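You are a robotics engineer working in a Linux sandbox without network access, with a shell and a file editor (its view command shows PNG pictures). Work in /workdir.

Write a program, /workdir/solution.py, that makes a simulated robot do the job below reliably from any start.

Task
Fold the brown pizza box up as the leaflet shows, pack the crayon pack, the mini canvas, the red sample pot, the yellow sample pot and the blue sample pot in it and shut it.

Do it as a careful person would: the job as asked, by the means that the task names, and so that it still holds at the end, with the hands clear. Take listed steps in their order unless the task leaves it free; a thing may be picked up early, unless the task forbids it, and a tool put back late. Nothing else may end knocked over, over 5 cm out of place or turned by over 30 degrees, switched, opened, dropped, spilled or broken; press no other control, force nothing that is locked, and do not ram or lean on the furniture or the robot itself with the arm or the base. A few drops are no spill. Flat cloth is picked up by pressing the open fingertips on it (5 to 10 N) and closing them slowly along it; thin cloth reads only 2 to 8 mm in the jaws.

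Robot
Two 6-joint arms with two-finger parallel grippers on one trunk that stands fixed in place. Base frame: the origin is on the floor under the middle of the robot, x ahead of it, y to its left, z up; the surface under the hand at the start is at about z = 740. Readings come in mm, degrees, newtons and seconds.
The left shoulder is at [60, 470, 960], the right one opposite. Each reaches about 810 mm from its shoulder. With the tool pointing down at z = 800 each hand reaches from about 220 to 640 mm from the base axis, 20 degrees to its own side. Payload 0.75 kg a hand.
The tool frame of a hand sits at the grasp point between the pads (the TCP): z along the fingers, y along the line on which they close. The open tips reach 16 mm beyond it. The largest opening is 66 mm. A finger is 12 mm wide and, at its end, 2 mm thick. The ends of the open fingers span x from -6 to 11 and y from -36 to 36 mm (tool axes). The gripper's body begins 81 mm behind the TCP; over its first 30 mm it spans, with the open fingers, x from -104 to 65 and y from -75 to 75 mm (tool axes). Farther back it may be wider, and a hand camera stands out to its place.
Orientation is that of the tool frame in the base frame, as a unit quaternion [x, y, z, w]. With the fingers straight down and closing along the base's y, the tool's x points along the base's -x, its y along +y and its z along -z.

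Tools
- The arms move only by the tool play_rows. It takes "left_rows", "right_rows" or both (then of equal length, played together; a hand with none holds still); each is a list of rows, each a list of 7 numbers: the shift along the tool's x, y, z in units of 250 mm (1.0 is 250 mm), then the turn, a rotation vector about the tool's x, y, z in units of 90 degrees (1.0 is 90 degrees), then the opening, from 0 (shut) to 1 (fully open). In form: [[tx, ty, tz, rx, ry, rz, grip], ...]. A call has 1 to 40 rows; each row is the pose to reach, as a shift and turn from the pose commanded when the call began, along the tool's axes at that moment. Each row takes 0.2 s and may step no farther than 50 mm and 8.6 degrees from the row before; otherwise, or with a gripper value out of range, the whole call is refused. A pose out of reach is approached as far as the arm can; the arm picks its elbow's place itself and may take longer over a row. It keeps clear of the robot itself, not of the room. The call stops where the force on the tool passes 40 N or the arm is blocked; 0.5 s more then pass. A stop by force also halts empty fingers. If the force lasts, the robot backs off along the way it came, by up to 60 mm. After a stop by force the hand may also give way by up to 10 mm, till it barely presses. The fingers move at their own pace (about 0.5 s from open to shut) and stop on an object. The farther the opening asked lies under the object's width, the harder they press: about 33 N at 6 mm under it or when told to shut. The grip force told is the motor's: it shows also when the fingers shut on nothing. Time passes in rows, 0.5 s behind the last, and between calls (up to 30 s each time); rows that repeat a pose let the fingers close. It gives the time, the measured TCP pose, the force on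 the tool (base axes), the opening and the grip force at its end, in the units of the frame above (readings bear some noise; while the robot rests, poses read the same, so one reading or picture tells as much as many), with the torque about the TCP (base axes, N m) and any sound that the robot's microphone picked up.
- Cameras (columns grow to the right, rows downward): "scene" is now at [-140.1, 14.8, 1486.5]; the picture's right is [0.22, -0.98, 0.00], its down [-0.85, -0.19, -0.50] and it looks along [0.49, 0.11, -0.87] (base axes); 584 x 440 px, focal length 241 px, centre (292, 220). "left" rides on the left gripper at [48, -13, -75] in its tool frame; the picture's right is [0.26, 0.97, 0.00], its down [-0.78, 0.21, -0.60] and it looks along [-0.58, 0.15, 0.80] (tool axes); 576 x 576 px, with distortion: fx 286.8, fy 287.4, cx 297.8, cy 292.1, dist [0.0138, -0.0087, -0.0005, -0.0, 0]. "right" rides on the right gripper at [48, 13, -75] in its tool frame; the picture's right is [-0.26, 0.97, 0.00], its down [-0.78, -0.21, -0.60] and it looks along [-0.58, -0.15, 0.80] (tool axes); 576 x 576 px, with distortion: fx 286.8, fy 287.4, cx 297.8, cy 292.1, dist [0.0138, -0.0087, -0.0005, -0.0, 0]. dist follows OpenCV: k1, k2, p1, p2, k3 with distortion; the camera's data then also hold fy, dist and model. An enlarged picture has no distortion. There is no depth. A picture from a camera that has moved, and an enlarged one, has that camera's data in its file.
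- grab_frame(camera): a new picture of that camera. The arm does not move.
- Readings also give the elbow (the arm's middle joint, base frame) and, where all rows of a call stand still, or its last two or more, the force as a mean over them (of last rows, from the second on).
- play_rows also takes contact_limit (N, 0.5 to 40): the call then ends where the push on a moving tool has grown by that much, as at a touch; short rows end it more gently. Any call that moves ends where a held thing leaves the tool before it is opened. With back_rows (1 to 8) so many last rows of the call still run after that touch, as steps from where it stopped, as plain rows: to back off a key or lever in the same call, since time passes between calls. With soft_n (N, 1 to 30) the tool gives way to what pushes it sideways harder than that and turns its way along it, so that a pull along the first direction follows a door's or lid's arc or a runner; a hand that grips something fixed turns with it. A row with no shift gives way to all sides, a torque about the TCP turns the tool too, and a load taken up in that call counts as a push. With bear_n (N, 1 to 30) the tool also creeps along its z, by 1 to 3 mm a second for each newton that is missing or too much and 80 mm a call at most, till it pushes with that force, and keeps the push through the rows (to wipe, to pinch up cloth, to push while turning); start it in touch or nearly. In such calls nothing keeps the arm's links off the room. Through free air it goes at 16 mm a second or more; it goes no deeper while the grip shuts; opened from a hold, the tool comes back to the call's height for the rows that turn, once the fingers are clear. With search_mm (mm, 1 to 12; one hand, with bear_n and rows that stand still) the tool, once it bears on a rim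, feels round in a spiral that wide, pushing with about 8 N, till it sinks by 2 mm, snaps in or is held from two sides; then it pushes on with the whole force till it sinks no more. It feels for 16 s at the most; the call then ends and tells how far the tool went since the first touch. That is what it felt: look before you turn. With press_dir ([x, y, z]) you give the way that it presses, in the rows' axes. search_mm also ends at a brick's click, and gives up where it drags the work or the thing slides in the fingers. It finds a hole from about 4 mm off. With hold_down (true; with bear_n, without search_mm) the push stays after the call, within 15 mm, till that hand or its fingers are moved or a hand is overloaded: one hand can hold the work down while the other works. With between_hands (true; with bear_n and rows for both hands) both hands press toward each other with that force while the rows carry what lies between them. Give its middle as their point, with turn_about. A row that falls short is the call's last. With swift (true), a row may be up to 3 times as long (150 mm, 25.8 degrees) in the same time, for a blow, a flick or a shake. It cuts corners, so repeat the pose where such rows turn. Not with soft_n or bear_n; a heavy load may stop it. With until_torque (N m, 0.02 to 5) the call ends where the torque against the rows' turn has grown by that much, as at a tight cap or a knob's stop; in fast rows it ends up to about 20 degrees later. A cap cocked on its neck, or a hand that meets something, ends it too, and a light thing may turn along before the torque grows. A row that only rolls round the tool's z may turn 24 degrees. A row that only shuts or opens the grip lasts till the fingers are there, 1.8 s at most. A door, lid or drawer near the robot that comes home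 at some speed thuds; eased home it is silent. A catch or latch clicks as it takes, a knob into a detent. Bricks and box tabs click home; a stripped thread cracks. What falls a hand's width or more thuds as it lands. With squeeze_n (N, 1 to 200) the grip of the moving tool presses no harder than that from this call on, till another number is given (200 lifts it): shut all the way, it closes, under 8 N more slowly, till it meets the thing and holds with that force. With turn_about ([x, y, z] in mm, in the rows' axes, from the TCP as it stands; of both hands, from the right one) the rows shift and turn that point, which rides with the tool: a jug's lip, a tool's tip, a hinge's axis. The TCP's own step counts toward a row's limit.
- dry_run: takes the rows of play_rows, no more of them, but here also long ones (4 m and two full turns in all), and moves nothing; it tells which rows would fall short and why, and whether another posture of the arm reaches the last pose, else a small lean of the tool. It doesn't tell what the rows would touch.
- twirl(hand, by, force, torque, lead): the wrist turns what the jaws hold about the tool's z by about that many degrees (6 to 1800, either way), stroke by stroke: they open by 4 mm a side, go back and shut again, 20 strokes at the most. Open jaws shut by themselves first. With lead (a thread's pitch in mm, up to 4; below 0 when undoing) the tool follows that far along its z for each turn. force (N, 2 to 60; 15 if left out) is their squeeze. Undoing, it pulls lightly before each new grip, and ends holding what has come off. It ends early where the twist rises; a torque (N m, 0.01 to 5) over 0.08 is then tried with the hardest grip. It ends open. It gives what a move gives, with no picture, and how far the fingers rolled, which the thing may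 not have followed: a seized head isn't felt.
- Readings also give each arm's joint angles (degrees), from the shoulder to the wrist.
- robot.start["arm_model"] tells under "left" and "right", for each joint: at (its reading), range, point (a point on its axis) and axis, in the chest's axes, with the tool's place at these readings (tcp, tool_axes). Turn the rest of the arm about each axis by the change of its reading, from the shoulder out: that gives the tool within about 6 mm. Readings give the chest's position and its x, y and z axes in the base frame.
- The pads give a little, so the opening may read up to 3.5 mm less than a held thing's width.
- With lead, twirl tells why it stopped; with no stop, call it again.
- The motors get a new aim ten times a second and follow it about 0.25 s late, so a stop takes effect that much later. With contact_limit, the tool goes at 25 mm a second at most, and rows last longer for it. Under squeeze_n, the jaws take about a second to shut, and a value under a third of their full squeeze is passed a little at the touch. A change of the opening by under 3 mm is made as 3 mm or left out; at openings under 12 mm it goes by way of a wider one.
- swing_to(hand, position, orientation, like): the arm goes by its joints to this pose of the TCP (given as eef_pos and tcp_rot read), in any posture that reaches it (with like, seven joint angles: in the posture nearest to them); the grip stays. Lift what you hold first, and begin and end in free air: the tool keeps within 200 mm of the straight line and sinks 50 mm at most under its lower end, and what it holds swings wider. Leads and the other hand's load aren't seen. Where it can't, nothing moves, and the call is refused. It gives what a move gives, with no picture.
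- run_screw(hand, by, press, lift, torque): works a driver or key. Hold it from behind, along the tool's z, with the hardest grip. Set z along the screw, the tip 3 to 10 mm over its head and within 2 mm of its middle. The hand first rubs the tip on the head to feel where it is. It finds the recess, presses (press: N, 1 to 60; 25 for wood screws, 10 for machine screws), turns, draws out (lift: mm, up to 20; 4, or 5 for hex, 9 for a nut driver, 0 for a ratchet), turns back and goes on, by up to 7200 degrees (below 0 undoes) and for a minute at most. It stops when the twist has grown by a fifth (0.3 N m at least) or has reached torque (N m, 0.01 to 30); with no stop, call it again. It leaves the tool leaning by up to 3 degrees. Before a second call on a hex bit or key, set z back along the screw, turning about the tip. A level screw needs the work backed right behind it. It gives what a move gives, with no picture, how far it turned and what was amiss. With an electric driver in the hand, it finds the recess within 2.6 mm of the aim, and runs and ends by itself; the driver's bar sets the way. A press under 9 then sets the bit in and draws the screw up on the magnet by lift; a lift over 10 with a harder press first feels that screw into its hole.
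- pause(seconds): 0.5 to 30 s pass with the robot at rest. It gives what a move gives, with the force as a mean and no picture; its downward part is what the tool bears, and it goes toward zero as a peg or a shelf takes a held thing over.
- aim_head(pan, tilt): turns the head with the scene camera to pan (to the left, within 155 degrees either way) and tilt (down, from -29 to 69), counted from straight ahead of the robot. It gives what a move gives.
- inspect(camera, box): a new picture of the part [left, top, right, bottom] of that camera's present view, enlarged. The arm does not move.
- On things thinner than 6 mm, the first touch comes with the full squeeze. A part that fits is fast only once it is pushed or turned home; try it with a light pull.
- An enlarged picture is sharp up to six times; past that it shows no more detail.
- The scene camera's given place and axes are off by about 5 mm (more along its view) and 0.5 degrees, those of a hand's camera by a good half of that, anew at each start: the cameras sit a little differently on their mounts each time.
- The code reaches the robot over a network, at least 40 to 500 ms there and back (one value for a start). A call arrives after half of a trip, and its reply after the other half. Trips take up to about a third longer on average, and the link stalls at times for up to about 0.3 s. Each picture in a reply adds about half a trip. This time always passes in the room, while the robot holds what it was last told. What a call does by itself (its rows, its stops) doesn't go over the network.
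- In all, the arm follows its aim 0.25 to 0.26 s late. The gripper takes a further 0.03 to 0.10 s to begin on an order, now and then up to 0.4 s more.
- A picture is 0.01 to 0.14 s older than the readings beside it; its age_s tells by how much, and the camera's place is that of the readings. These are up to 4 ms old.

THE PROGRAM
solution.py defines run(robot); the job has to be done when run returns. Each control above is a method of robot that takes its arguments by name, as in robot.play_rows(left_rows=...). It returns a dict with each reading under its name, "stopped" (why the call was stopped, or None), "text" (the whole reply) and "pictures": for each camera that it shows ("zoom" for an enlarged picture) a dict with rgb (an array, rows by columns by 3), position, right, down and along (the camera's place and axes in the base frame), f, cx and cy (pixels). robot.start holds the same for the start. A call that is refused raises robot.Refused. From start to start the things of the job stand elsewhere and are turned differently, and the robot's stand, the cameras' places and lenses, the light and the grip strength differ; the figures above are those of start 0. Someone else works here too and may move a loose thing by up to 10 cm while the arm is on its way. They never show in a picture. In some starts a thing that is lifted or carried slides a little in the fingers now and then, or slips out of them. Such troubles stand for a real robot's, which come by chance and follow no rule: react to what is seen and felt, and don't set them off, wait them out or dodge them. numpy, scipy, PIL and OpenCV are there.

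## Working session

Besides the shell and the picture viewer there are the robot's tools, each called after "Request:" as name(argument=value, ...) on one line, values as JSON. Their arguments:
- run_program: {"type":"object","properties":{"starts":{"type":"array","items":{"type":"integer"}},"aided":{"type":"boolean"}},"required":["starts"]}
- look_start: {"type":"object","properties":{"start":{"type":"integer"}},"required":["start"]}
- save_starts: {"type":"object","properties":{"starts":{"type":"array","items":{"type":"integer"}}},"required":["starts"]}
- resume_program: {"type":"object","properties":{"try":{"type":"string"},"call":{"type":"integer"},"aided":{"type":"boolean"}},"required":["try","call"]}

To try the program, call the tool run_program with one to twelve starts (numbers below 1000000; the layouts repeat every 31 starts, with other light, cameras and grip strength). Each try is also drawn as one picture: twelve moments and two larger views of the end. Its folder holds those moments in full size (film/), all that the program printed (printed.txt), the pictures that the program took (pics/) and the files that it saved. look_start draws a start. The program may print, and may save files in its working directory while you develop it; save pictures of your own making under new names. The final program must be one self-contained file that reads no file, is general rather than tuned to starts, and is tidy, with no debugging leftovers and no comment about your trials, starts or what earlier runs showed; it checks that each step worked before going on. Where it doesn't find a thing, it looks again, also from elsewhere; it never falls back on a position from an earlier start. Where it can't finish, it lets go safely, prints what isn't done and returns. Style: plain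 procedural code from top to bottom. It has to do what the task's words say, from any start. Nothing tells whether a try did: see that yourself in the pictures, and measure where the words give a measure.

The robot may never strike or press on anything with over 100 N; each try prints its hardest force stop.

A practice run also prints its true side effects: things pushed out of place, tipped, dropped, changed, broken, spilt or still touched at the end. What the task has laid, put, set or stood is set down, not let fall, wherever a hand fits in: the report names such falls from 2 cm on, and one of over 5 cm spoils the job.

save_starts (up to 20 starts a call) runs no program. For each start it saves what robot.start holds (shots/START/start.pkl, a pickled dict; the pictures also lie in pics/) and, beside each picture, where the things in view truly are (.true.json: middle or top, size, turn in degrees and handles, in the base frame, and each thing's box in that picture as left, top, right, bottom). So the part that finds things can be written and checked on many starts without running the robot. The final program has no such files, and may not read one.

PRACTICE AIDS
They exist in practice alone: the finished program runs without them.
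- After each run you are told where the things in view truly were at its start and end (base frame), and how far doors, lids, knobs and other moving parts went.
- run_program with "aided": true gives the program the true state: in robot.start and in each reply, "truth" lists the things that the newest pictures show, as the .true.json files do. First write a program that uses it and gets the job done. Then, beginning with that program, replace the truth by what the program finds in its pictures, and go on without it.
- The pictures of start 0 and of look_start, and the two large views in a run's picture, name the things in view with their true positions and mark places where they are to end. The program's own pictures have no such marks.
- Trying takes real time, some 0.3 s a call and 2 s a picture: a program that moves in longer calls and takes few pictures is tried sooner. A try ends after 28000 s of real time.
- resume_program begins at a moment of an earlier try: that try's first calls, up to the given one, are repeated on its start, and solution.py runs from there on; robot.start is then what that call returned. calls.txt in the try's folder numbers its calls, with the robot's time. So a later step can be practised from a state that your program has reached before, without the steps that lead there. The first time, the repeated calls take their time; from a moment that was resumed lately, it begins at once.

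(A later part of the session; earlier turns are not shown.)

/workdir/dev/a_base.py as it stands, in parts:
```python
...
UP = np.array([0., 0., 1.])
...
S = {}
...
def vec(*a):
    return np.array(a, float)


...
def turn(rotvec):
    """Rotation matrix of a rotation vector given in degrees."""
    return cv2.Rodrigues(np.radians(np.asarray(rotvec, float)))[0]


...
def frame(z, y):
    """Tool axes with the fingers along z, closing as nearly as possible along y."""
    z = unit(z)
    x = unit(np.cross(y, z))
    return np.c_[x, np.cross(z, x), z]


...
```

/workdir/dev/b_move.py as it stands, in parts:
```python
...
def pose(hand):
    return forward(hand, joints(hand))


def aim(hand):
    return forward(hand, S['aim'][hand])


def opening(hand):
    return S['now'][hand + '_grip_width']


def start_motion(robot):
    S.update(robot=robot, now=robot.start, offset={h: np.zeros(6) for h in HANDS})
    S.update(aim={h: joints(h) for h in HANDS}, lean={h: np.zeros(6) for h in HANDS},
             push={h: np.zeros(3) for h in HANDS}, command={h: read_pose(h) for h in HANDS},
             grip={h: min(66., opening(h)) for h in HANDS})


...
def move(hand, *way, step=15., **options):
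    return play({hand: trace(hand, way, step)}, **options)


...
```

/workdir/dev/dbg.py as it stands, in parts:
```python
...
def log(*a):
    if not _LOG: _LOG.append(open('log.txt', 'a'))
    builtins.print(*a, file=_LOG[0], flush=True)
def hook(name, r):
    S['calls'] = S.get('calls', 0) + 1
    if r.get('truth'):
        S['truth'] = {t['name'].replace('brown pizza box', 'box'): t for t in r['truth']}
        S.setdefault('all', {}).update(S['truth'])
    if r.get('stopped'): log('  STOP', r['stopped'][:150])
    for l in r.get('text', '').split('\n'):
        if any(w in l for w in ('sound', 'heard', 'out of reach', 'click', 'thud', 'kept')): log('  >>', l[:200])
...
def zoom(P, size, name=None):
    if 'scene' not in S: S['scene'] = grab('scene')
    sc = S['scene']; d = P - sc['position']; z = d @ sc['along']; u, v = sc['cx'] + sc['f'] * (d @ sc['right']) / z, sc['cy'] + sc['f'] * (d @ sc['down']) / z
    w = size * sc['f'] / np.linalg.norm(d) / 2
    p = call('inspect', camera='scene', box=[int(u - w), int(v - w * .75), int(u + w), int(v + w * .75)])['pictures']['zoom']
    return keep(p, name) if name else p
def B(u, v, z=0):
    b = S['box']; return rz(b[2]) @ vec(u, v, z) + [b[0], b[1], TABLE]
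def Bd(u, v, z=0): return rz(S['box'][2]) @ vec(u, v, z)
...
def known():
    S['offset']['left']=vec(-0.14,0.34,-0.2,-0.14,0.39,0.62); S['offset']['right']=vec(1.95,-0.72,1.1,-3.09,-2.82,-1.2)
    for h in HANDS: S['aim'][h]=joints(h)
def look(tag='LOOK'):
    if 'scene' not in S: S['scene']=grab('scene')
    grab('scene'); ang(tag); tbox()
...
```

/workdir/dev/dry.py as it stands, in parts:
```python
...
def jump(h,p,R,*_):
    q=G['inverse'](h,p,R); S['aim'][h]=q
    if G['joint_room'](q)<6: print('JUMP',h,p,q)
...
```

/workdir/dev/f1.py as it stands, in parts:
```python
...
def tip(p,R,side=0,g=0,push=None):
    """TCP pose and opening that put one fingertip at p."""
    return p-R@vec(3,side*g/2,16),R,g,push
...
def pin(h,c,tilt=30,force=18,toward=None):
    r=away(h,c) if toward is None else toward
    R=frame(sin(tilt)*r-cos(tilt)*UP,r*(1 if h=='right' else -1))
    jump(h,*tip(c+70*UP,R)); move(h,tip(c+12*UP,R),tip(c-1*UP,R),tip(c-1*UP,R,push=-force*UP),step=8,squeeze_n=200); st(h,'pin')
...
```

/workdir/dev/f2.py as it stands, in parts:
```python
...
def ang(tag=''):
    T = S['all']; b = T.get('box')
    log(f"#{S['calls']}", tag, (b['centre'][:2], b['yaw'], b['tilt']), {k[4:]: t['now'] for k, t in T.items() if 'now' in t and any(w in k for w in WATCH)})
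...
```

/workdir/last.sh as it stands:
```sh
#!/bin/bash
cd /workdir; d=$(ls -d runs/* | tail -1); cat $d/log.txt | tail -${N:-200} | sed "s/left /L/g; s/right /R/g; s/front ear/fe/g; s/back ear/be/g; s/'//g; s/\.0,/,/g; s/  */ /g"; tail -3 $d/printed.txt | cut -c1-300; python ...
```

```bash
cd /workdir && cat dev/dbg.py dev/f1.py dev/f2.py dev/e10.py dev/e7.py dev/e9.py
```

```text
import pickle, builtins
np.set_printoptions(precision=1, suppress=True, linewidth=200)
_LOG = []
def log(*a):
    if not _LOG: _LOG.append(open('log.txt', 'a'))
    builtins.print(*a, file=_LOG[0], flush=True)
def hook(name, r):
    S['calls'] = S.get('calls', 0) + 1
    if r.get('truth'):
        S['truth'] = {t['name'].replace('brown pizza box', 'box'): t for t in r['truth']}
        S.setdefault('all', {}).update(S['truth'])
    if r.get('stopped'): log('  STOP', r['stopped'][:150])
    for l in r.get('text', '').split('\n'):
        if any(w in l for w in ('sound', 'heard', 'out of reach', 'click', 'thud', 'kept')): log('  >>', l[:200])
def st(h, tag=''):
    p, R = pose(h); a, A = aim(h); r = S['now']
    log(f"#{S['calls']}", tag, h[0], 'p', p, 'err', p - a, 'dR', turn_of(R @ A.T), 'F', np.array(r[h + '_ft_force']), 'g', r[h + '_grip_width'], r[h + '_grasp_force'])
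def ang(tag=''):
    T = S['truth']; b = T.get('box')
    log(f"#{S['calls']}", tag, 'box', b and (b['centre'], b['yaw'], b['tilt']), {k[4:]: t['now'] for k, t in T.items() if 'now' in t and abs(t['now']) > 0.5})
def keep(pic, name):
    pickle.dump(dict(pic=pic, r={k: v for k, v in S['now'].items() if k != 'pictures'}, truth=S.get('truth')), open(name + '.pkl', 'wb'))
    return pic
def grab(c, name=None):
    p = call('grab_frame', camera=c)['pictures'][c]
    return keep(p, name) if name else p
def zoom(P, size, name=None):
    if 'scene' not in S: S['scene'] = grab('scene')
    sc = S['scene']; d = P - sc['position']; z = d @ sc['along']; u, v = sc['cx'] + sc['f'] * (d @ sc['right']) / z, sc['cy'] + sc['f'] * (d @ sc['down']) / z
    w = size * sc['f'] / np.linalg.norm(d) / 2
    p = call('inspect', camera='scene', box=[int(u - w), int(v - w * .75), int(u + w), int(v + w * .75)])['pictures']['zoom']
    return keep(p, name) if name else p
def B(u, v, z=0):
    b = S['box']; return rz(b[2]) @ vec(u, v, z) + [b[0], b[1], TABLE]
def Bd(u, v, z=0): return rz(S['box'][2]) @ vec(u, v, z)
def tbox():
    b = S['all']['box']; S['box'] = vec(b['centre'][0], b['centre'][1], b['yaw'])
def known():
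    S['offset']['left']=vec(-0.14,0.34,-0.2,-0.14,0.39,0.62); S['offset']['right']=vec(1.95,-0.72,1.1,-3.09,-2.82,-1.2)
    for h in HANDS: S['aim'][h]=joints(h)
def look(tag='LOOK'):
    if 'scene' not in S: S['scene']=grab('scene')
    grab('scene'); ang(tag); tbox()
def A(name): return S['all']['box '+name]['now']
sin=lambda a:np.sin(np.radians(a)); cos=lambda a:np.cos(np.radians(a))
def tip(p,R,side=0,g=0,push=None):
    """TCP pose and opening that put one fingertip at p."""
    return p-R@vec(3,side*g/2,16),R,g,push
def away(h,p): return unit((p-shoulder(h))*[1,1,0])
def pin(h,c,tilt=30,force=18,toward=None):
    r=away(h,c) if toward is None else toward
    R=frame(sin(tilt)*r-cos(tilt)*UP,r*(1 if h=='right' else -1))
    jump(h,*tip(c+70*UP,R)); move(h,tip(c+12*UP,R),tip(c-1*UP,R),tip(c-1*UP,R,push=-force*UP),step=8,squeeze_n=200); st(h,'pin')
def unpin(h):
    p,R=pose(h); move(h,(p+2*UP,R),(p+70*UP,R),step=12)
def drag(h,goal,at=(0,30)):
    c=B(*at); pin(h,c,0,12); p,R=aim(h)
    d=vec(goal[0]-S['box'][0],goal[1]-S['box'][1],0)
    move(h,(p+d*1.04,R,0,-12*UP+4*unit(d)),step=8); unpin(h); look()
def plough(h,H,n,L,s,lean=8,top=155,N=5,skew=0):
    R=turn(np.cross(UP,n)*-lean)@frame(-UP*cos(skew)+Bd(0,-1)*sin(skew),s*n)
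    def at(x,z,f=None): return tip(H+x*n+z*UP,R,-s,66,f)
    def arc(a,r,f=None): return at(-r*cos(a),r*sin(a),f)
    jump(h,*at(-L-8,40)); move(h,at(-L-8,10),at(-L-8,-2,-2*UP),step=6); st(h,'down')
    move(h,at(-L,-2,-2*UP+n),at(-L+2,-2,-2*UP+N*n),step=3); st(h,'edge'); ang()
    for a in(10,25,45):
        move(h,arc(a,L-2,N*(cos(a)*n-sin(a)*UP)),step=4); st(h,f'arc{a}'); ang()
    for x,z in((-20,36),(0,36),(18,30),(30,20),(-36*cos(top),36*sin(top)+2)):
        move(h,at(x,z),step=6); st(h,f'{x,z}'); ang()
    move(h,at(18,30),at(-20,40),at(-25,65),step=10); look()
def insist(h,point,most=14,times=3):
    """Lean on until the hand has got to the point."""
    p,R,g=point[:3]; extra=np.zeros(3)
    for k in range(times):
        extra=extra+p-pose(h)[0]; extra*=min(1,most/max(1e-6,np.linalg.norm(extra)))
        move(h,(p+extra,R,g),step=4)
def over(h,H,n,s,skew,top=152):
    R=frame(-UP*cos(skew)+Bd(0,-1)*sin(skew),s*n)
    def at(x,z,f=None): return tip(H+x*n+z*UP,R,-s,66,f)
    jump(h,*at(-28,80)); move(h,at(-28,38),at(0,36),at(18,30),at(-34*cos(top),34*sin(top)+1),step=8)
    insist(h,at(-34*cos(top),34*sin(top)+1)); st(h); ang('over')
    move(h,at(18,30),at(-20,38),at(-20,80),step=12); ang('rest')
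def ear(h,su,sv,s,skew=22,end=22):
    O=B(91*su,92.2*sv); a=Bd(-su,0); b=Bd(0,-sv)
    R=frame(-UP*cos(skew)+b*sin(skew),s*a)
    def outer(x,y,g,z=13): return tip(O+x*a+y*b+z*UP,R,-s,g)
    def inner(x,y,g,z=13): return tip(O+x*a+y*b+z*UP,R,s,g)
    jump(h,*outer(-27,-45,66,75)); move(h,outer(-27,-45,66,70),outer(-27,-45,66))
    for w in(outer(0,-47,66),outer(18,-43,60),outer(33,-30,55),outer(42,-10,30),outer(42,-10,0),inner(42,-10,60),inner(42,12,49),inner(32,30,36),inner(end,40,end+1.5)):
        move(h,w,step=8); ang()
    st(h); call('pause',seconds=3); zoom(O,250)
    move(h,inner(32,30,40),inner(42,12,50),inner(42,-12,55),inner(42,-12,55,75),step=12); look()
WATCH=('front wall','top','inner','right front ear','right side')
def ang(tag=''):
    T = S['all']; b = T.get('box')
    log(f"#{S['calls']}", tag, (b['centre'][:2], b['yaw'], b['tilt']), {k[4:]: t['now'] for k, t in T.items() if 'now' in t and any(w in k for w in WATCH)})
def sidelift(h,H,n,m,r,w,s,N=8,top=48,follow=.2,grow=12):
    """n: inward across the hinge, m: the way of the push along the hinge, w: half width"""
    ax=np.cross(UP,n)
    def at(a,out=0,dz=0,f=None):
        R=turn(ax*a*follow)@turn(np.cross(UP,m)*-np.interp(a,[12,40],[6,6+grow]))@frame(-UP,s*m)
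        return tip(H+r*(-cos(a)*n+sin(a)*UP)-(w+out)*m+dz*UP,R,-s,66,f)
    jump(h,*at(0,6,30)); move(h,at(0,6,6),at(0,6,-1,-5*UP),step=6)
    move(h,at(0,0,0,-3*UP+2*m),at(0,0,0,-2*UP+N*m),at(0,0,0,N*m),step=3); st(h,'edge'); ang()
    for a in(1,14,24,33,40,top):
        move(h,at(a,0,0,N*m+1.5*(cos(a)*UP+sin(a)*n)),step=4,rest=False); ang(a)
    st(h); call('pause',seconds=2)
    move(h,at(top,14),at(top,14,50)); look()
def run(robot):
    start_motion(robot); hook('',robot.start); known(); look()
    jump('left',aim('left')[0]+60*UP,aim('left')[1])
    h='right'; s=1
    pin('left',B(0,50),force=18,tilt=25,toward=Bd(0,-1)); look(); H=B(0,-94.6); n=Bd(0,1)
    ax=np.cross(UP,n)
    def inn(x,z,g,t,f=None): return tip(H+x*n+z*UP,turn(ax*-t)@frame(-UP,s*n),s,g,f)
    jump(h,*inn(-95,125,0,20)); move(h,inn(-95,125,0,20),inn(-95,55,0,20),inn(-55,62,0,20),inn(-30,74,0,20))
    for w in((0,84,0,20),(16,82,0,20),(26,72,0,20),(24,62,0,20),(16,53,0,20),(6,46,0,20),(22,50,40,20),(36,42,58,20),(28,24,40,10),(17,16,24,5),(11,14,14,0),(5,14,3,0)):
        move(h,inn(*w),step=6); ang(w); st(h)
    zoom(H,300)
    move(h,inn(15,18,25,0)); move(h,inn(15,80,25,0)); look(); zoom(B(0,0),400)
def run(robot):
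    start_motion(robot); hook('',robot.start); known(); look()
    h='left'
    jump(h,vec(400,150,900),DOWN)
    jump('right',aim('right')[0]+60*UP,aim('right')[1])
    pin('right',B(0,-75),force=20); look()
    ear(h,1,1,-1); ear(h,-1,1,1)
    unpin('right'); jump('right',vec(380,-150,900),DOWN)
    pin('left',B(0,60),force=15,tilt=20,toward=Bd(0,-1)); look()
    ear('right',1,-1,1); ear('right',-1,-1,-1)
    zoom(B(0,0,20),400)
def lift(h,H,n,L,s,lean,N,skew,follow,step=4,down=2,top=30):
    ax=np.cross(UP,n); R0=turn(ax*-lean)@frame(-UP*cos(skew)+Bd(0,-1)*sin(skew),s*n)
    def at(x,z,f=None,a=0): return tip(H+x*n+z*UP,turn(ax*a*follow)@R0,-s,66,f)
    def arc(a,r,f=None): return at(-r*cos(a),r*sin(a),f,a)
    jump(h,*at(-L-8,30)); move(h,at(-L-8,10),at(-L-8,-1,-down*UP),step=6)
    move(h,at(-L,-1,-down*UP+n),at(-L,-1,-down*UP+N*n),step=3); st(h,'edge')
    out=[]
    for a in(8,16,top):
        move(h,arc(a,L,N*(cos(a)*n-sin(a)*UP)+1.5*UP),step=step,rest=False); out.append(S['truth'][NAME]['now'])
    st(h,'top')
    move(h,at(-L-12,top*.8,None,top),at(-L-12,50)); out.append(S['truth'][NAME]['now'])
    log('LIFT',NAME,'lean',lean,'N',N,'skew',skew,'follow',follow,'down',down,out)
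    if out[-1]>1:
        R=frame(-UP*cos(skew)+Bd(0,-1)*sin(skew),s*n); c=H-30*n
        move(h,tip(c+40*UP,R),tip(c,R),tip(c,R,push=-20*UP),tip(c+30*UP,R),step=8)
    look()
def run(robot):
    global NAME
    start_motion(robot); hook('',robot.start); known(); look()
    h='left'
    jump(h,vec(400,250,900),DOWN)
    pin('right',B(0,-75),force=20); look()
    NAME='box left side'
    for lean,N,skew,follow in((4,11,10,0),(4,11,10,.5),(4,11,0,0),(4,7,0,.5),(4,14,10,0)):
        lift(h,B(-91,30),Bd(1,0),51.3,-1,lean,N,skew,follow)
    NAME='box right side'
    for lean,N,skew,follow in((4,11,20,0),(4,11,20,.5),(12,11,25,0)):
        lift(h,B(91,30),Bd(-1,0),51.3,1,lean,N,skew,follow)
```

```bash
cd /workdir && ls start0/pics pics runs/038_start1 runs/039_start1 runs/039_start1/pics | head -80; cat runs/038_start1/log.txt | tail -50 | cut -c1-260; cat dev/dry.py; cat sheet.py
```

```text
pics:
a.png
b.png
leaf.png
leaf2.png
m0.png
m12.png
m24.png
rect.png

runs/038_start1:
calls.txt
film
film.png
log.txt
pics
printed.txt
solution.py

runs/039_start1:
calls.txt
film
film.png
log.txt
pics
printed.txt
solution.py

runs/039_start1/pics:
348_scene.json
348_scene.png
349_scene.json
349_scene.png
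353_scene.json
353_scene.png
368_zoom.json
368_zoom.png
371_scene.json
371_scene.png
372_zoom.json
372_zoom.png

start0/pics:
000_left.json
000_left.png
000_right.json
000_right.png
000_scene.json
000_scene.png
#3 LOOK ([383.0, 92.0], -9.0, 0) {'right side': 84.2, 'front wall': 0.1, 'wall top': -0.0, 'inner wall': -0.0, 'right front ear': 89.0}
#7 pin l p [378.3  39.3 753. ] err [ 0.5 -0.8  0.1] dR [-0.1  0.2  0.1] F [ 1.9 -0.5 27.4] g 0.0 25.5
#8 LOOK ([382.0, 94.0], -9.0, 0) {'right side': 84.2, 'front wall': 0.1, 'wall top': -0.0, 'inner wall': -0.0, 'right front ear': 88.9}
#11 edge r p [299.5 -75.1 759.9] err [-0.2 -0.2  0.5] dR [-0.3  0.3  0.2] F [-8.1  1.   1.4] g 66.0 1.4
#11  ([381.0, 94.0], -9.0, 0) {'right side': 84.2, 'front wall': 0.1, 'wall top': -0.0, 'inner wall': -0.0, 'right front ear': 88.9}
#12 1 ([381.0, 94.0], -9.0, 0) {'right side': 84.2, 'front wall': 0.5, 'wall top': -0.0, 'inner wall': -0.0, 'right front ear': 88.9}
#13 14 ([381.0, 94.0], -8.0, 0) {'right side': 84.2, 'front wall': 11.9, 'wall top': 2.9, 'inner wall': 2.0, 'right front ear': 88.9}
#14 24 ([381.0, 94.0], -8.0, 0) {'right side': 84.2, 'front wall': 22.5, 'wall top': 4.2, 'inner wall': 3.1, 'right front ear': 88.9}
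#15 33 ([381.0, 94.0], -8.0, 0) {'right side': 84.2, 'front wall': 32.8, 'wall top': 4.2, 'inner wall': 3.2, 'right front ear': 88.9}
#16 40 ([381.0, 94.0], -8.0, 0) {'right side': 84.2, 'front wall': 8.2, 'wall top': 0.5, 'inner wall': 0.7, 'right front ear': 88.9}
#17 48 ([381.0, 94.0], -8.0, 0) {'right side': 84.2, 'front wall': 8.2, 'wall top': 0.5, 'inner wall': 0.7, 'right front ear': 88.9}
#17  r p [314.5 -45.5 833.2] err [14.3 -4.3  3.2] dR [ 0.1 -1.1 -1. ] F [-2.6 -5.   0.3] g 65.7 0.1
#20 LOOK ([381.0, 95.0], -8.0, 0) {'right side': 84.2, 'front wall': 8.2, 'wall top': 0.5, 'inner wall': 0.7, 'right front ear': 88.9}
#23 pin l p [391.1 150.6 753.9] err [-0.8 -0.2  0.4] dR [ 0.   0.2 -0.1] F [-5.5  2.9 22.1] g 0.0 26.2
#24 LOOK ([382.0, 94.0], -8.0, 0) {'right side': 84.2, 'front wall': 8.3, 'wall top': 0.5, 'inner wall': 0.7, 'right front ear': 88.9}
#27 (-97, 16, 66, 40) ([382.0, 94.0], -8.0, 0) {'right side': 84.2, 'front wall': 11.9, 'wall top': 0.8, 'inner wall': 0.8, 'right front ear': 88.9}
#28 (-85, 38, 66, 40) ([382.0, 94.0], -8.0, 0) {'right side': 84.2, 'front wall': 23.1, 'wall top': 4.0, 'inner wall': 3.5, 'right front ear': 88.9}
#29 (-62, 55, 66, 40) ([382.0, 94.0], -8.0, 0) {'right side': 84.2, 'front wall': 37.8, 'wall top': 6.5, 'inner wall': 5.7, 'right front ear': 88.8}
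#30 (-35, 52, 66, 30) ([382.0, 94.0], -8.0, 0) {'right side': 84.2, 'front wall': 54.2, 'wall top': 3.7, 'inner wall': 2.6, 'right front ear': 88.8}
#31 (-2, 40, 66, 15) ([382.0, 94.0], -8.0, 0) {'right side': 84.2, 'front wall': 86.7, 'wall top': 0.9, 'inner wall': 0.9, 'right front ear': 89.1}
#34 LOOK ([382.0, 94.0], -8.0, 0) {'right side': 84.2, 'front wall': 45.4, 'wall top': 1.3, 'inner wall': 1.4, 'right front ear': 89.0}
#36 (-55, 62, 0, 20) ([382.0, 94.0], -8.0, 0) {'right side': 84.2, 'front wall': 59.1, 'wall top': 1.8, 'inner wall': 1.8, 'right front ear': 89.0}
#37 (-30, 74, 0, 20) ([382.0, 94.0], -8.0, 0) {'right side': 84.2, 'front wall': 73.2, 'wall top': 2.7, 'inner wall': 2.5, 'right front ear': 89.0}
#38 (0, 80, 10, 20) ([382.0, 94.0], -8.0, 0) {'right side': 84.2, 'front wall': 89.3, 'wall top': 3.7, 'inner wall': 3.3, 'right front ear': 89.5}
#39 (16, 78, 30, 20) ([382.0, 94.0], -8.0, 0) {'right side': 84.0, 'front wall': 92.1, 'wall top': 15.6, 'inner wall': 12.8, 'right front ear': 108.1}
#39  r p [371.2  -5.5 831.1] err [-0.1 -1.8  3.2] dR [ 0.1 -0.  -0.1] F [-2.1 -4.6  1. ] g 30.1 0.1
#40 (29, 68, 50, 20) ([382.0, 94.0], -8.0, 0) {'right side': 82.8, 'front wall': 92.0, 'wall top': 42.5, 'inner wall': 13.0, 'right front ear': 103.9}
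#40  r p [372.    0.7 821.1] err [0.2 0.8 6.6] dR [ 0.6 -0.2 -0.2] F [-3.2 -4.9  1.6] g 49.9 0.2
#41 (37, 54, 60, 20) ([382.0, 94.0], -8.0, 0) {'right side': 83.2, 'front wall': 91.9, 'wall top': 50.7, 'inner wall': 28.1, 'right front ear': 103.6}
#41  r p [372.8   3.6 806.7] err [0.6 0.3 7.9] dR [ 0.6 -0.3  0.1] F [-2.5 -3.7  2.4] g 59.5 0.1
#42 (36, 36, 52, 15) ([382.0, 94.0], -8.0, 0) {'right side': 85.9, 'front wall': 91.0, 'wall top': 39.9, 'inner wall': 63.1, 'right front ear': 99.8}
#42  r p [374.8  10.  796.8] err [ 2.1  3.4 12.1] dR [ 1.3 -0.6 -0. ] F [-3.7 -3.8  5.5] g 52.4 0.0
#43 (28, 24, 38, 10) ([382.0, 94.0], -8.0, 0) {'right side': 87.1, 'front wall': 88.7, 'wall top': 60.2, 'inner wall': 78.0, 'right front ear': 90.1}
#43  r p [373.3   8.  781.3] err [0.6 1.6 4.9] dR [ 0.6 -0.3 -0. ] F [2.  4.2 1.8] g 37.8 0.3
#44 (17, 16, 24, 5) ([382.0, 94.0], -8.0, 0) {'right side': 87.4, 'front wall': 89.1, 'wall top': 58.1, 'inner wall': 101.5, 'right front ear': 89.5}
#44  r p [372.    4.2 775.5] err [-0.3  0.7  4.6] dR [ 0.3 -0.1 -0.2] F [-1.6 -2.5 -1. ] g 24.8 1.2
#45 (11, 14, 14, 0) ([382.0, 94.0], -8.0, 0) {'right side': 87.9, 'front wall': 89.5, 'wall top': 58.2, 'inner wall': 110.9, 'right front ear': 89.6}
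#45  r p [372.9   4.9 774.6] err [0.5 1.  4.6] dR [ 0.6 -0.2  0.1] F [-5.1 -5.6 -0.7] g 14.6 0.6
#46 (5, 14, 3, 0) ([383.0, 94.0], -8.0, 0) {'right side': 88.4, 'front wall': 90.2, 'wall top': 60.0, 'inner wall': 119.8, 'right front ear': 89.8}
#46  r p [373.5   3.4 775.1] err [1.2 0.  5.1] dR [ 0.5 -0.2  0. ] F [-2.7 -5.4 -0.3] g 5.6 11.0
#50 LOOK ([383.0, 94.0], -8.0, 0) {'right side': 86.3, 'front wall': 51.7, 'wall top': 32.3, 'inner wall': 65.2, 'right front ear': 88.7}
# kinematic dry run of solution.py: python3 dev/dry.py x y yaw
import sys,numpy as np
G={}; exec(open('solution.py').read(),G); S=G['S']
box=np.array([float(a) for a in sys.argv[1:4]])
def play(tracks,rest=True,**o):
    for h,t in tracks.items():
        S['aim'][h],S['grip'][h],S['push'][h]=t[-1]
        m=min(G['joint_room'](q) for q,*_ in t); w=min(abs(q[4]) for q,*_ in t)
        if m<6 or w<12: print('tight',h,round(m,1),round(w,1),t[-1][0].round())
def jump(h,p,R,*_):
    q=G['inverse'](h,p,R); S['aim'][h]=q
    if G['joint_room'](q)<6: print('JUMP',h,p,q)
def start(r):
    S.update(offset={h:np.zeros(6) for h in G['HANDS']},aim={h:np.array([40,10,90,0,80,40.]) for h in G['HANDS']},grip={'left':66,'right':66},push={h:np.zeros(3) for h in G['HANDS']},box=box)
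S["all"]={"box":{"centre":[0,0,0],"yaw":0}}
nop=lambda *a,**k:None
G.update(play=play,jump=jump,start_motion=start,hook=nop,known=nop,look=nop,st=nop,ang=nop,zoom=nop,grab=nop,tbox=nop,log=nop,call=nop,pose=G['aim'],opening=lambda h:S['grip'][h],A=lambda n:88.)
class R: start=None
if len(sys.argv)>4: G["log"]=print
G['run'](R); print('dry ok')
import sys,glob,os
from PIL import Image,ImageDraw
import numpy as np
d=sys.argv[1] if os.path.isdir(sys.argv[1]) else sorted(glob.glob('runs/*'))[-1]
args=sys.argv[2:]; cols=int(os.environ.get('C',4)); w=int(os.environ.get('W',400))
fs=sorted(f for f in glob.glob(d+'/pics/*.png') if not os.path.basename(f).startswith('000'))
if os.environ.get('K'): fs=[f for f in fs if any(k in os.path.basename(f) for k in os.environ['K'].split(','))]
if args: fs=[fs[int(a)] for a in args] if ':' not in args[0] else eval('fs['+args[0]+']')
ims=[Image.open(f).convert('RGB') for f in fs]; hh=max(int(i.height*w/i.width) for i in ims)
W=Image.new('RGB',(w*min(cols,len(ims)),hh*((len(ims)+cols-1)//cols)))
for k,(i,f) in enumerate(zip(ims,fs)):
    i=Image.fromarray((255*(np.array(i)/255.)**.75).astype(np.uint8)).resize((w,int(i.height*w/i.width)),Image.LANCZOS); ImageDraw.Draw(i).text((3,3),os.path.basename(f)[:-4],fill=(255,255,0)); W.paste(i,(w*(k%cols),hh*(k//cols)))
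W.save('pics/a.png'); print(d,len(ims))
```

View /workdir/start0/pics/000_scene.png

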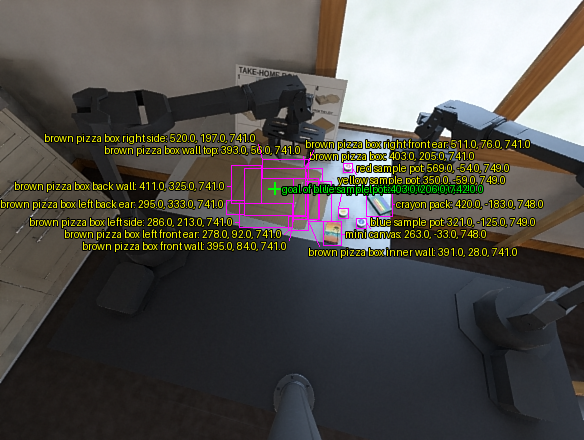

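View /workdir/pics/leaf.png

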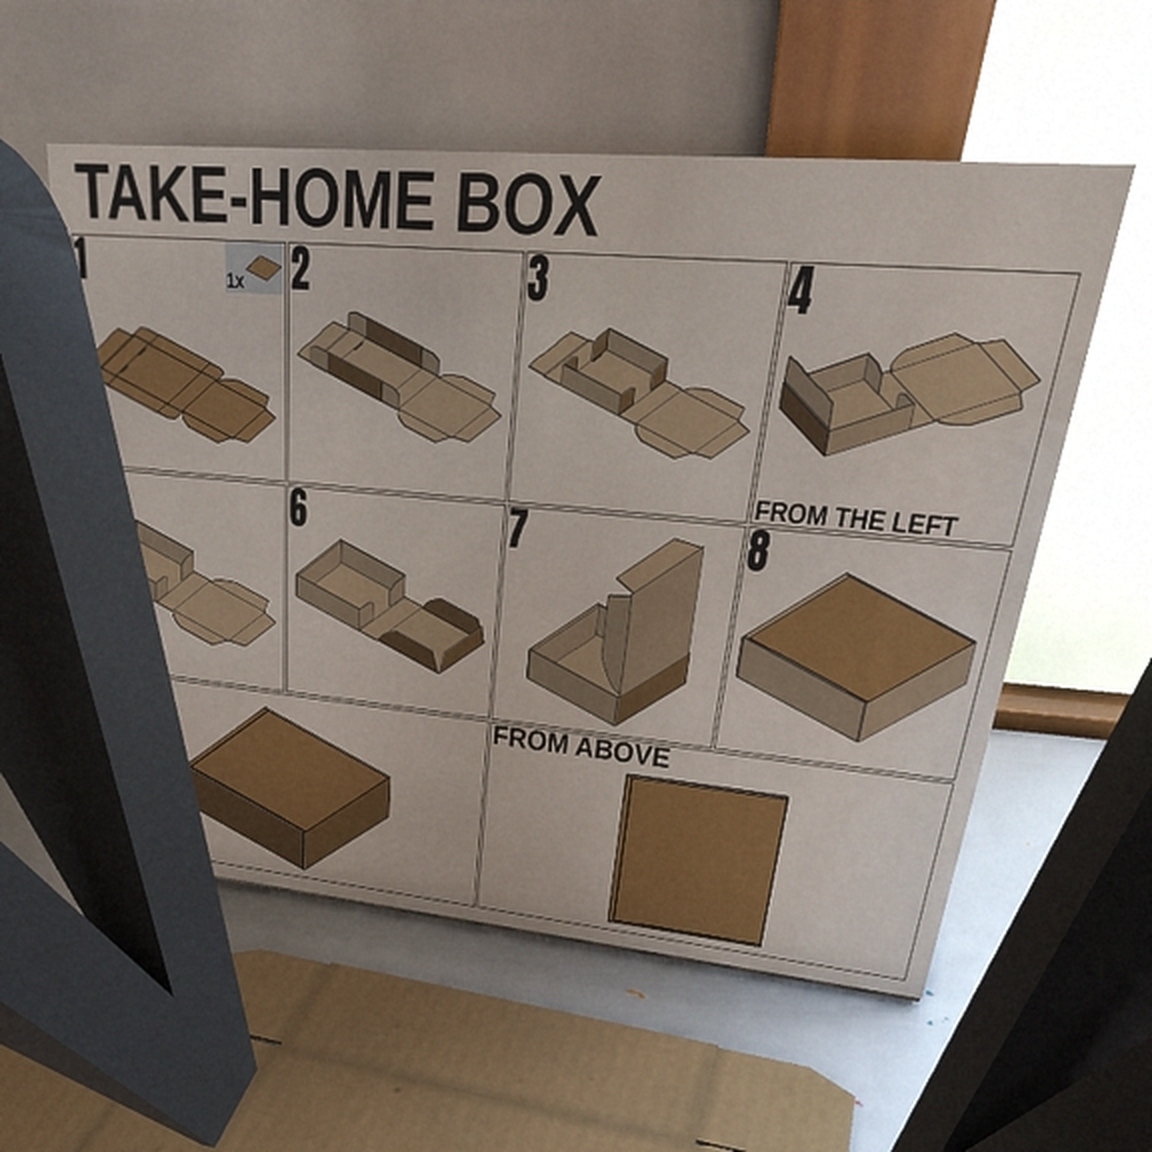

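```bash
cd /workdir && cat runs/039_start1/log.txt | cut -c1-230 | sed "s/'//g"; tail -25 runs/038_start1/solution.py
```

```text
#3 LOOK ([382.0, 94.0], -8.0, 0) {inner wall: 1.4, wall top: 1.3, front wall: 45.4, right side: 84.2, right front ear: 89.0}
#6 pin l p [393.3 149.4 754.1] err [ 0.5 -0.4  0.6] dR [-0.2 -0.1  0.4] F [ 6.2 -3.8 14.9] g 0.0 25.7
#7 LOOK ([380.0, 96.0], -8.0, 0) {inner wall: 1.2, wall top: 1.2, front wall: 44.4, right side: 84.2, right front ear: 88.9}
#10 (0, 84, 0, 20) ([380.0, 97.0], -8.0, 0) {inner wall: 3.5, wall top: 3.9, front wall: 88.2, right side: 84.2, right front ear: 89.4}
#10  r p [369.4  -4.2 837.4] err [ 0.3 -0.7 -1.7] dR [-0.3  0.1 -0. ] F [ 0.3 -0.6 -0.6] g 0.0 25.8
#11 (16, 82, 0, 20) ([380.0, 97.0], -8.0, 0) {inner wall: 11.2, wall top: 13.1, front wall: 92.2, right side: 84.0, right front ear: 110.1}
#11  r p [372.1  10.1 836.6] err [ 0.8 -2.2 -0.5] dR [-0.2  0.1 -0. ] F [-4.2 -6.2 -0.8] g 0.0 25.6
#12 (26, 72, 0, 20) ([380.0, 97.0], -8.0, 0) {inner wall: 13.0, wall top: 33.0, front wall: 92.9, right side: 83.9, right front ear: 116.4}
#12  r p [373.3  21.2 830.5] err [ 0.6 -1.   3.5] dR [ 0.1 -0.  -0.2] F [-0.4 -3.4  1. ] g 0.0 25.5
#13 (24, 62, 0, 20) ([380.0, 97.0], -8.0, 0) {inner wall: 12.2, wall top: 41.7, front wall: 93.4, right side: 80.9, right front ear: 110.4}
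#13  r p [373.4  23.  825.9] err [1.  2.7 8.9] dR [ 0.9 -0.3  0.1] F [-2.5 -3.5  2.4] g 0.0 25.7
#14 (16, 53, 0, 20) ([380.0, 97.0], -8.0, 0) {inner wall: 12.0, wall top: 66.0, front wall: 84.2, right side: 82.6, right front ear: 95.8}
#14  r p [373.1  16.3 817.9] err [1.8 3.9 9.8] dR [ 1.3 -0.6 -0.1] F [-0.1 -0.9  4. ] g 0.0 26.0
#15 (6, 46, 0, 20) ([380.0, 97.0], -8.0, 0) {inner wall: 11.9, wall top: 86.6, front wall: 72.4, right side: 87.3, right front ear: 89.9}
#15  r p [371.    7.5 812. ] err [ 1.2  5.  10.9] dR [ 1.3 -0.7  0.1] F [2.1 4.5 4.9] g 0.0 25.6
#16 (22, 50, 40, 20) ([380.0, 97.0], -8.0, 0) {inner wall: 8.4, wall top: 106.6, front wall: 44.3, right side: 90.5, right front ear: 88.1}
#16  r p [371.1   3.4 812.1] err [ 1.7  3.7 13.9] dR [ 1.5 -1.  -0.2] F [-0.1  0.9  4.9] g 40.0 0.1
#17 (36, 42, 58, 20) ([381.0, 99.0], -8.0, 0) {inner wall: -0.7, wall top: 120.1, front wall: 34.0, right side: 90.6, right front ear: 95.7}
#17  r p [372.8   7.2 809.2] err [ 2.5  2.  22.1] dR [ 1.2 -0.7 -0.2] F [ -5.6 -12.1  19.4] g 58.6 3.0
#18 (28, 24, 40, 10) ([381.0, 100.0], -8.0, 0) {inner wall: -2.5, wall top: 121.0, front wall: 38.5, right side: 90.4, right front ear: 128.6}
#18  r p [373.8   8.6 804.7] err [ 3.2  1.2 28.5] dR [ 1.2 -0.7 -0.2] F [ -7.1 -12.6  25. ] g 41.2 6.1
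#19 (17, 16, 24, 5) ([382.0, 100.0], -8.0, 0) {inner wall: 8.7, wall top: 158.6, front wall: 20.8, right side: 77.7, right front ear: 123.0}
#19  r p [372.1   4.6 774.5] err [ 1.8 -1.   3.6] dR [ 0.2 -0.3  0. ] F [-0.5 -2.4  0.1] g 23.6 0.0
#20 (11, 14, 14, 0) ([382.0, 100.0], -8.0, 0) {inner wall: 8.0, wall top: 158.5, front wall: 20.2, right side: 77.7, right front ear: 122.0}
#20  r p [370.3   6.4 774.1] err [-0.   0.6  4.1] dR [ 0.2 -0.3 -0. ] F [-1.6 -2.1  0.4] g 13.9 0.0
#21 (5, 14, 3, 0) ([382.0, 100.0], -8.0, 0) {inner wall: 7.8, wall top: 158.6, front wall: 20.0, right side: 77.7, right front ear: 122.0}
#21  r p [369.3   5.4 772.1] err [-1.   0.1  2.1] dR [ 0.1 -0.1 -0.1] F [-2.6 -3.  -0.2] g 1.9 0.0
#25 LOOK ([382.0, 100.0], -8.0, 0) {inner wall: 1.6, wall top: 92.7, front wall: 33.2, right side: 77.5, right front ear: 89.3}
    move(h,at(top,14),at(top,14,50)); look()
def run(robot):
    start_motion(robot); hook('',robot.start); known(); look()
    jump('left',aim('left')[0]+60*UP,aim('left')[1])
    jump('right',vec(380,-150,900),DOWN)
    pin('left',B(0,-60),force=25,tilt=30,toward=Bd(0,-1)); look()
    h='right'; s=1
    for k in range(3):
        sidelift(h,B(0,-94.6),Bd(0,1),Bd(1,0),88,86,-1)
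        if A('front wall')>6: break
    unpin('left'); pin('left',B(0,50),force=18,tilt=25,toward=Bd(0,-1)); look(); H=B(0,-94.6); n=Bd(0,1)
    ax=np.cross(UP,n)
    def inn(x,z,g,t,f=None): return tip(H+x*n+z*UP,turn(ax*-t)@frame(-UP,s*n),s,g,f)
    def two(x,z,g,t,f=None): return tip(H+x*n+z*UP,turn(ax*-t)@frame(-UP,s*n),-s,g,f)
    jump(h,*two(-116,90,66,40)); move(h,two(-116,90,66,40),two(-114,8,66,40))
    for w in((-97,16,66,40),(-85,38,66,40),(-62,55,66,40),(-35,52,66,30),(-2,40,66,15)):
        move(h,two(*w),step=8); ang(w)
    call('pause',seconds=2)
    move(h,two(-40,45,66,15),two(-70,110,66,15)); look()
    move(h,inn(-95,125,0,20),inn(-95,55,0,20))
    for w in((-55,62,0,20),(-30,74,0,20),(0,80,10,20),(16,78,30,20),(29,68,50,20),(37,54,60,20),(36,36,52,15),(28,24,38,10),(17,16,24,5),(11,14,14,0),(5,14,3,0)):
        move(h,inn(*w),step=6); ang(w)
        if w[2]>=30 or w[3]<10: st(h)
    zoom(H,300)
    move(h,inn(15,18,25,0)); move(h,inn(15,80,25,0)); look(); zoom(B(0,0),400)
```

```bash
cd /workdir && cat > dev/e11.py <<'E'
WATCH=('front wall','top','inner','front ear',' side')
def run(robot):
    start_motion(robot); hook('',robot.start); known(); look()
    jump('left',aim('left')[0]+60*UP,aim('left')[1])
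    h='right'; s=1
    pin('left',B(0,50),force=18,tilt=25,toward=Bd(0,-1)); look(); H=B(0,-94.6); n=Bd(0,1)
    ax=np.cross(UP,n)
    def inn(x,z,g,t,f=None): return tip(H+x*n+z*UP,turn(ax*-t)@frame(-UP,s*n),s,g,None if f is None else f[0]*n+f[1]*UP)
    def rel():
        p,R=pose(h); g=opening(h); a=p+R@vec(3,s*g/2,16)-H; b=p+R@vec(3,-s*g/2,16)-H
        log('     in',np.r_[a@n,a[2]],'out',np.r_[b@n,b[2]],'F',np.array(S['now'][h+'_ft_force']),S['now'][h+'_grasp_force'])
    jump(h,*inn(-95,125,32,40)); move(h,inn(-95,125,32,40),inn(-90,58,32,40),inn(-55,66,32,40),inn(-30,74,32,40))
    for w in((0,78,32,40,(2,0)),(12,76,32,40,(4,-2)),(20,70,32,40,(3,-4)),(22,62,32,40,(1,-5)),(22,54,32,40,(0,-5)),(23,46,30,35,(0,-5)),(22,38,26,25,(0,-5)),(17,31,20,15,(0,-4)),(11,27,13,5,(0,-3)),(6,24,7,0,(0,-3)),(5,20,4,0,(0,-8))):
        move(h,inn(*w),step=6); ang(w[:2]); rel()
    zoom(H,300)
    move(h,inn(15,24,25,0)); move(h,inn(15,80,25,0)); look(); zoom(B(0,0),400)
E
./mk.sh dev/a_base.py dev/b_move.py dev/dbg.py dev/f1.py dev/f2.py dev/e11.py; sed -i 's/^nop=lambda/G["np"].set_printoptions(precision=1)\nS["now"]={"left_ft_force":0,"right_ft_force":0,"left_grasp_force":0,"right_grasp_force":0}\nnop=lambda/' dev/dry.py; python3 dev/dry.py 382 94 -8
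sed -i 's/s\/back ear\/be\/g;/s\/back ear\/be\/g; s\/front wall\/F\/g; s\/wall top\/T\/g; s\/inner wall\/I\/g; s\/side\/s\/g; s\/: \/=\/g;/' last.sh
```

```text
dry ok
```

Request:
resume_program(try="runs/038_start1", call=293, aided=true)

```text
start 1: the program ran to its end; ended at 634 s after 24 calls; force stops 0; side effects: kit box is still touched; kit box inner is still touched; picture: runs/040_start1/film.png
truly, at the start (base frame, mm): brown pizza box middle [380.0, 59.0, 741.0], turned -8.0 degrees; crayon pack middle [418.0, -220.0, 748.0], turned -6.0 degrees; brown pizza box inside top [380.0, 60.0, 742.0], turned -8.0 degrees; mini canvas middle [317.0, -277.0, 748.0], turned -21.0 degrees; red sample pot middle [566.0, -125.0, 749.0], turned -114.0 degrees; yellow sample pot middle [537.0, -236.0, 749.0], turned -144.0 degrees; blue sample pot middle [608.0, -263.0, 749.0], turned -45.0 degrees; brown pizza box front wall middle [362.0, -61.0, 741.0], turned to -0.0 degrees (shut 90.0, open 0.0); brown pizza box left side middle [264.0, 76.0, 741.0], turned to -0.0 degrees (shut 90.0, open 0.0); brown pizza box wall top middle [358.0, -89.0, 741.0], turned to -0.0 degrees (shut 90.0, open 0.0); brown pizza box left front ear middle [246.0, -44.0, 741.0], turned to -0.0 degrees (shut 90.0, open 0.0); brown pizza box right side middle [495.0, 42.0, 741.0], turned to 0.0 degrees (shut 90.0, open 0.0); brown pizza box inner wall middle [354.0, -116.0, 741.0], turned to -0.0 degrees (shut 90.0, open 0.0); brown pizza box back wall middle [397.0, 178.0, 741.0], turned to -0.0 degrees (shut 90.0, open 0.0); brown pizza box right front ear middle [477.0, -78.0, 741.0], turned to -0.0 degrees (shut 90.0, open 0.0); brown pizza box left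 back ear middle [282.0, 195.0, 741.0], turned to 0.0 degrees (shut 90.0, open 0.0)
truly, at the end (base frame, mm): brown pizza box middle [381.0, 97.0, 741.0], turned -8.0 degrees; crayon pack middle [418.0, -220.0, 748.0], turned -6.0 degrees; brown pizza box inside top [381.0, 98.0, 742.0], turned -8.0 degrees; mini canvas middle [317.0, -277.0, 748.0], turned -21.0 degrees; red sample pot middle [566.0, -125.0, 749.0], turned -114.0 degrees; yellow sample pot middle [537.0, -236.0, 749.0], turned -144.0 degrees; blue sample pot middle [608.0, -263.0, 749.0], turned -45.0 degrees; brown pizza box inner wall middle [370.0, 21.0, 821.0], turned to 3.9 degrees (shut 90.0, open 0.0); brown pizza box wall top middle [369.0, 13.0, 795.0], turned to 4.7 degrees (shut 90.0, open 0.0); brown pizza box back wall middle [398.0, 217.0, 741.0], turned to 0.1 degrees (shut 90.0, open 0.0); brown pizza box front wall middle [368.0, 8.0, 767.0], turned to 99.6 degrees (shut 90.0, open 0.0); brown pizza box right back ear middle [469.0, 178.0, 776.0], turned to 89.4 degrees (shut 90.0, open 0.0); brown pizza box left back ear middle [319.0, 200.0, 775.0], turned to 87.8 degrees (shut 90.0, open 0.0); brown pizza box right front ear middle [445.0, 6.0, 776.0], turned to 112.7 degrees (shut 90.0, open 0.0); brown pizza box left front ear middle [294.0, 28.0, 775.0], turned to 113.6 degrees (shut 90.0, open 0.0); brown pizza box right side middle [481.0, 83.0, 765.0], turned to 66.0 degrees (shut 90.0, open 0.0)
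truly, parts that move: brown pizza box front wall turns from 90 (shut) to 0 (open) degrees: -0 at the start, -0 to 122.8 on the way, 99.6 at the end; brown pizza box left side turns from 90 (shut) to 0 (open) degrees: -0 at the start, -0 to 84.5 on the way, 67 at the end; brown pizza box wall top turns from 90 (shut) to 0 (open) degrees: -0 at the start, -0 to 10.8 on the way, 4.7 at the end; brown pizza box left front ear turns from 90 (shut) to 0 (open) degrees: -0 at the start, -0 to 155.9 on the way, 113.6 at the end; brown pizza box right side turns from 90 (shut) to 0 (open) degrees: 0 at the start, 0 to 84.2 on the way, 66 at the end; brown pizza box inner wall turns from 90 (shut) to 0 (open) degrees: -0 at the start, -0 to 8.8 on the way, 3.9 at the end; brown pizza box back wall turns from 90 (shut) to 0 (open) degrees: -0 at the start, -0 to 0.1 on the way, 0.1 at the end; brown pizza box right front ear turns from 90 (shut) to 0 (open) degrees: -0 at the start, -0 to 155.3 on the way, 112.7 at the end
```

```bash
cd /workdir && K=zoom C=2 W=500 ./last.sh
```

```text
#3 LOOK ([382, 94.0], -8, 0) {I=1.4, T=1.3, F=45.4, Rs=84.2, Ls=84.5, Rfe=89, Lfe=89.7}
#6 pin l p [392.4 149. 754.1] err [-0.4 -0.8 0.6] dR [-0.1 -0. 0.2] F [ 4.2 -2.2 16. ] g 0.0 25.7
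#7 LOOK ([381, 95.0], -8, 0) {I=1.3, T=1.2, F=44.6, Rs=84.2, Ls=84.5, Rfe=89, Lfe=89.7}
#10 (0, 78) ([380, 96.0], -8, 0) {I=3.9, T=4.5, F=90.5, Rs=84.2, Ls=84.5, Rfe=90.4, Lfe=90.4}
 in [ 0.5 78.1] out [-24. 57.6] F [-0.4 -1.3 -0.3] 0.0
#11 (12, 76) ([380, 96.0], -8, 0) {I=8.8, T=10.8, F=96.5, Rs=80, Ls=80.2, Rfe=124.8, Lfe=125.6}
 in [12.8 75.9] out [-11.4 55.6] F [ 0.8 -2.4 -0.5] 0.0
#12 (20, 70) ([380, 96.0], -8, 0) {I=5.4, T=7, F=106, Rs=73.7, Ls=74.5, Rfe=137.5, Lfe=139.0}
 in [19.3 66.7] out [-5.4 46.4] F [-3.5 -3.3 0.2] 0.0
#13 (22, 62) ([380, 96.0], -8, 0) {I=2.8, T=4.4, F=111.3, Rs=71.3, Ls=71.5, Rfe=142.6, Lfe=142.9}
 in [19.2 55.9] out [-5.5 35.7] F [-0.3 -1.6 0.3] 0.0
#14 (22, 54) ([380, 96.0], -8, 0) {I=1.5, T=2.5, F=115.3, Rs=68.3, Ls=68.6, Rfe=145.2, Lfe=146.0}
 in [19.9 49.3] out [-5. 28.8] F [-1.6 -0.8 2. ] 0.9
#15 (23, 46) ([380, 96.0], -8, 0) {I=1.3, T=1.7, F=119.6, Rs=65.1, Ls=65.8, Rfe=153.2, Lfe=154.1}
 in [18.9 39.6] out [-4.9 23.4] F [ 0. -1.1 0.1] 0.1
#16 (22, 38) ([380, 96.0], -8, 0) {I=1.2, T=1.6, F=122.8, Rs=63.3, Ls=63.5, Rfe=155.3, Lfe=155.9}
 in [18.1 33.8] out [-5.6 23.1] F [ 1.2 -0.5 2. ] 0.0
#17 (17, 31) ([380, 96.0], -8, 0) {I=1.2, T=1.5, F=121.2, Rs=62.1, Ls=62.3, Rfe=151.3, Lfe=151.6}
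 in [13.5 27.8] out [-5.7 22.9] F [-1.3 -2.1 1.7] 0.2
#18 (11, 27) ([380, 96.0], -8, 0) {I=1.1, T=1.4, F=111.5, Rs=63.1, Ls=63.5, Rfe=132, Lfe=132.5}
 in [ 7.4 24.1] out [-5. 23.1] F [-3.9 -8.1 -0.5] 0.1
#19 (6, 24) ([380, 96.0], -8, 0) {I=1.4, T=2.8, F=109.5, Rs=65.7, Ls=66.5, Rfe=131.8, Lfe=132.7}
 in [ 1.6 19.6] out [-4.9 19.7] F [-5. -7.5 -1.1] 0.1
#20 (5, 20) ([380, 96.0], -8, 0) {I=1.3, T=1.7, F=110.7, Rs=65.9, Ls=66.8, Rfe=134.1, Lfe=135.2}
 in [ 1. 14.7] out [-3.7 14.7] F [-3.1 -5.3 1.3] 0.1
#24 LOOK ([381, 97.0], -8, 0) {I=3.9, T=4.7, F=99.6, Rs=66, Ls=67, Rfe=112.7, Lfe=113.6}
runs/040_start1 2
317 634.3 s inspect
```

```bash
cd /workdir && cat > dev/f3.py <<'E'
def steer(h,point,guess=None,gain=.6,most=16,near=2.0,times=3,step=6):
    """Go to a point against a load, learning the push that it takes."""
    p,R,g=point[:3]; f=S['push'][h] if guess is None else guess
    for k in range(times):
        why=move(h,(p,R,g,f),step=step)
        miss=p+16*R[:,2]-(pose(h)[0]+16*pose(h)[1][:,2])
        if why or np.linalg.norm(miss)<near: break
        f=f+gain*miss; f*=min(1,most/np.linalg.norm(f))
    return why
E
cat > dev/e11.py <<'E'
WATCH=('front wall','top','inner','front ear',' side')
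def run(robot):
    start_motion(robot); hook('',robot.start); known(); look()
    jump('left',aim('left')[0]+60*UP,aim('left')[1])
    h='right'; s=1
    pin('left',B(0,50),force=18,tilt=25,toward=Bd(0,-1)); look(); H=B(0,-94.6); n=Bd(0,1)
    ax=np.cross(UP,n)
    def inn(x,z,g,t,f=None): return tip(H+x*n+z*UP,turn(ax*-t)@frame(-UP,s*n),s,g,None if f is None else f[0]*n+f[1]*UP)
    def rel():
        p,R=pose(h); g=opening(h); a=p+R@vec(3,s*g/2,16)-H; b=p+R@vec(3,-s*g/2,16)-H; f=S['push'][h]
        log('     in',np.r_[a@n,a[2]],'out',np.r_[b@n,b[2]],'ff',np.r_[f@n,f[2]],S['now'][h+'_grasp_force'])
    jump(h,*inn(-95,125,32,40)); move(h,inn(-95,125,32,40),inn(-90,60,32,40),inn(-60,78,32,40),inn(-30,94,32,40))
    for w in((-5,99,32,40),(10,96,32,40),(18,88,32,40),(21,77,32,40),(21,66,32,40),(21,58,31,40),(21,52,29,38),(20,45,25,30),(15,37,18,18),(10,32,12,8),(6,27,7,0),(6,20,6,0)):
        steer(h,inn(*w)); ang(w[:2]); rel()
    zoom(H,300)
    move(h,inn(15,24,25,0)); move(h,inn(15,80,25,0)); look(); zoom(B(0,0),400)
E
./mk.sh dev/a_base.py dev/b_move.py dev/dbg.py dev/f1.py dev/f2.py dev/f3.py dev/e11.py;  python3 dev/dry.py 382 94 -8
```

```text
dry ok
```

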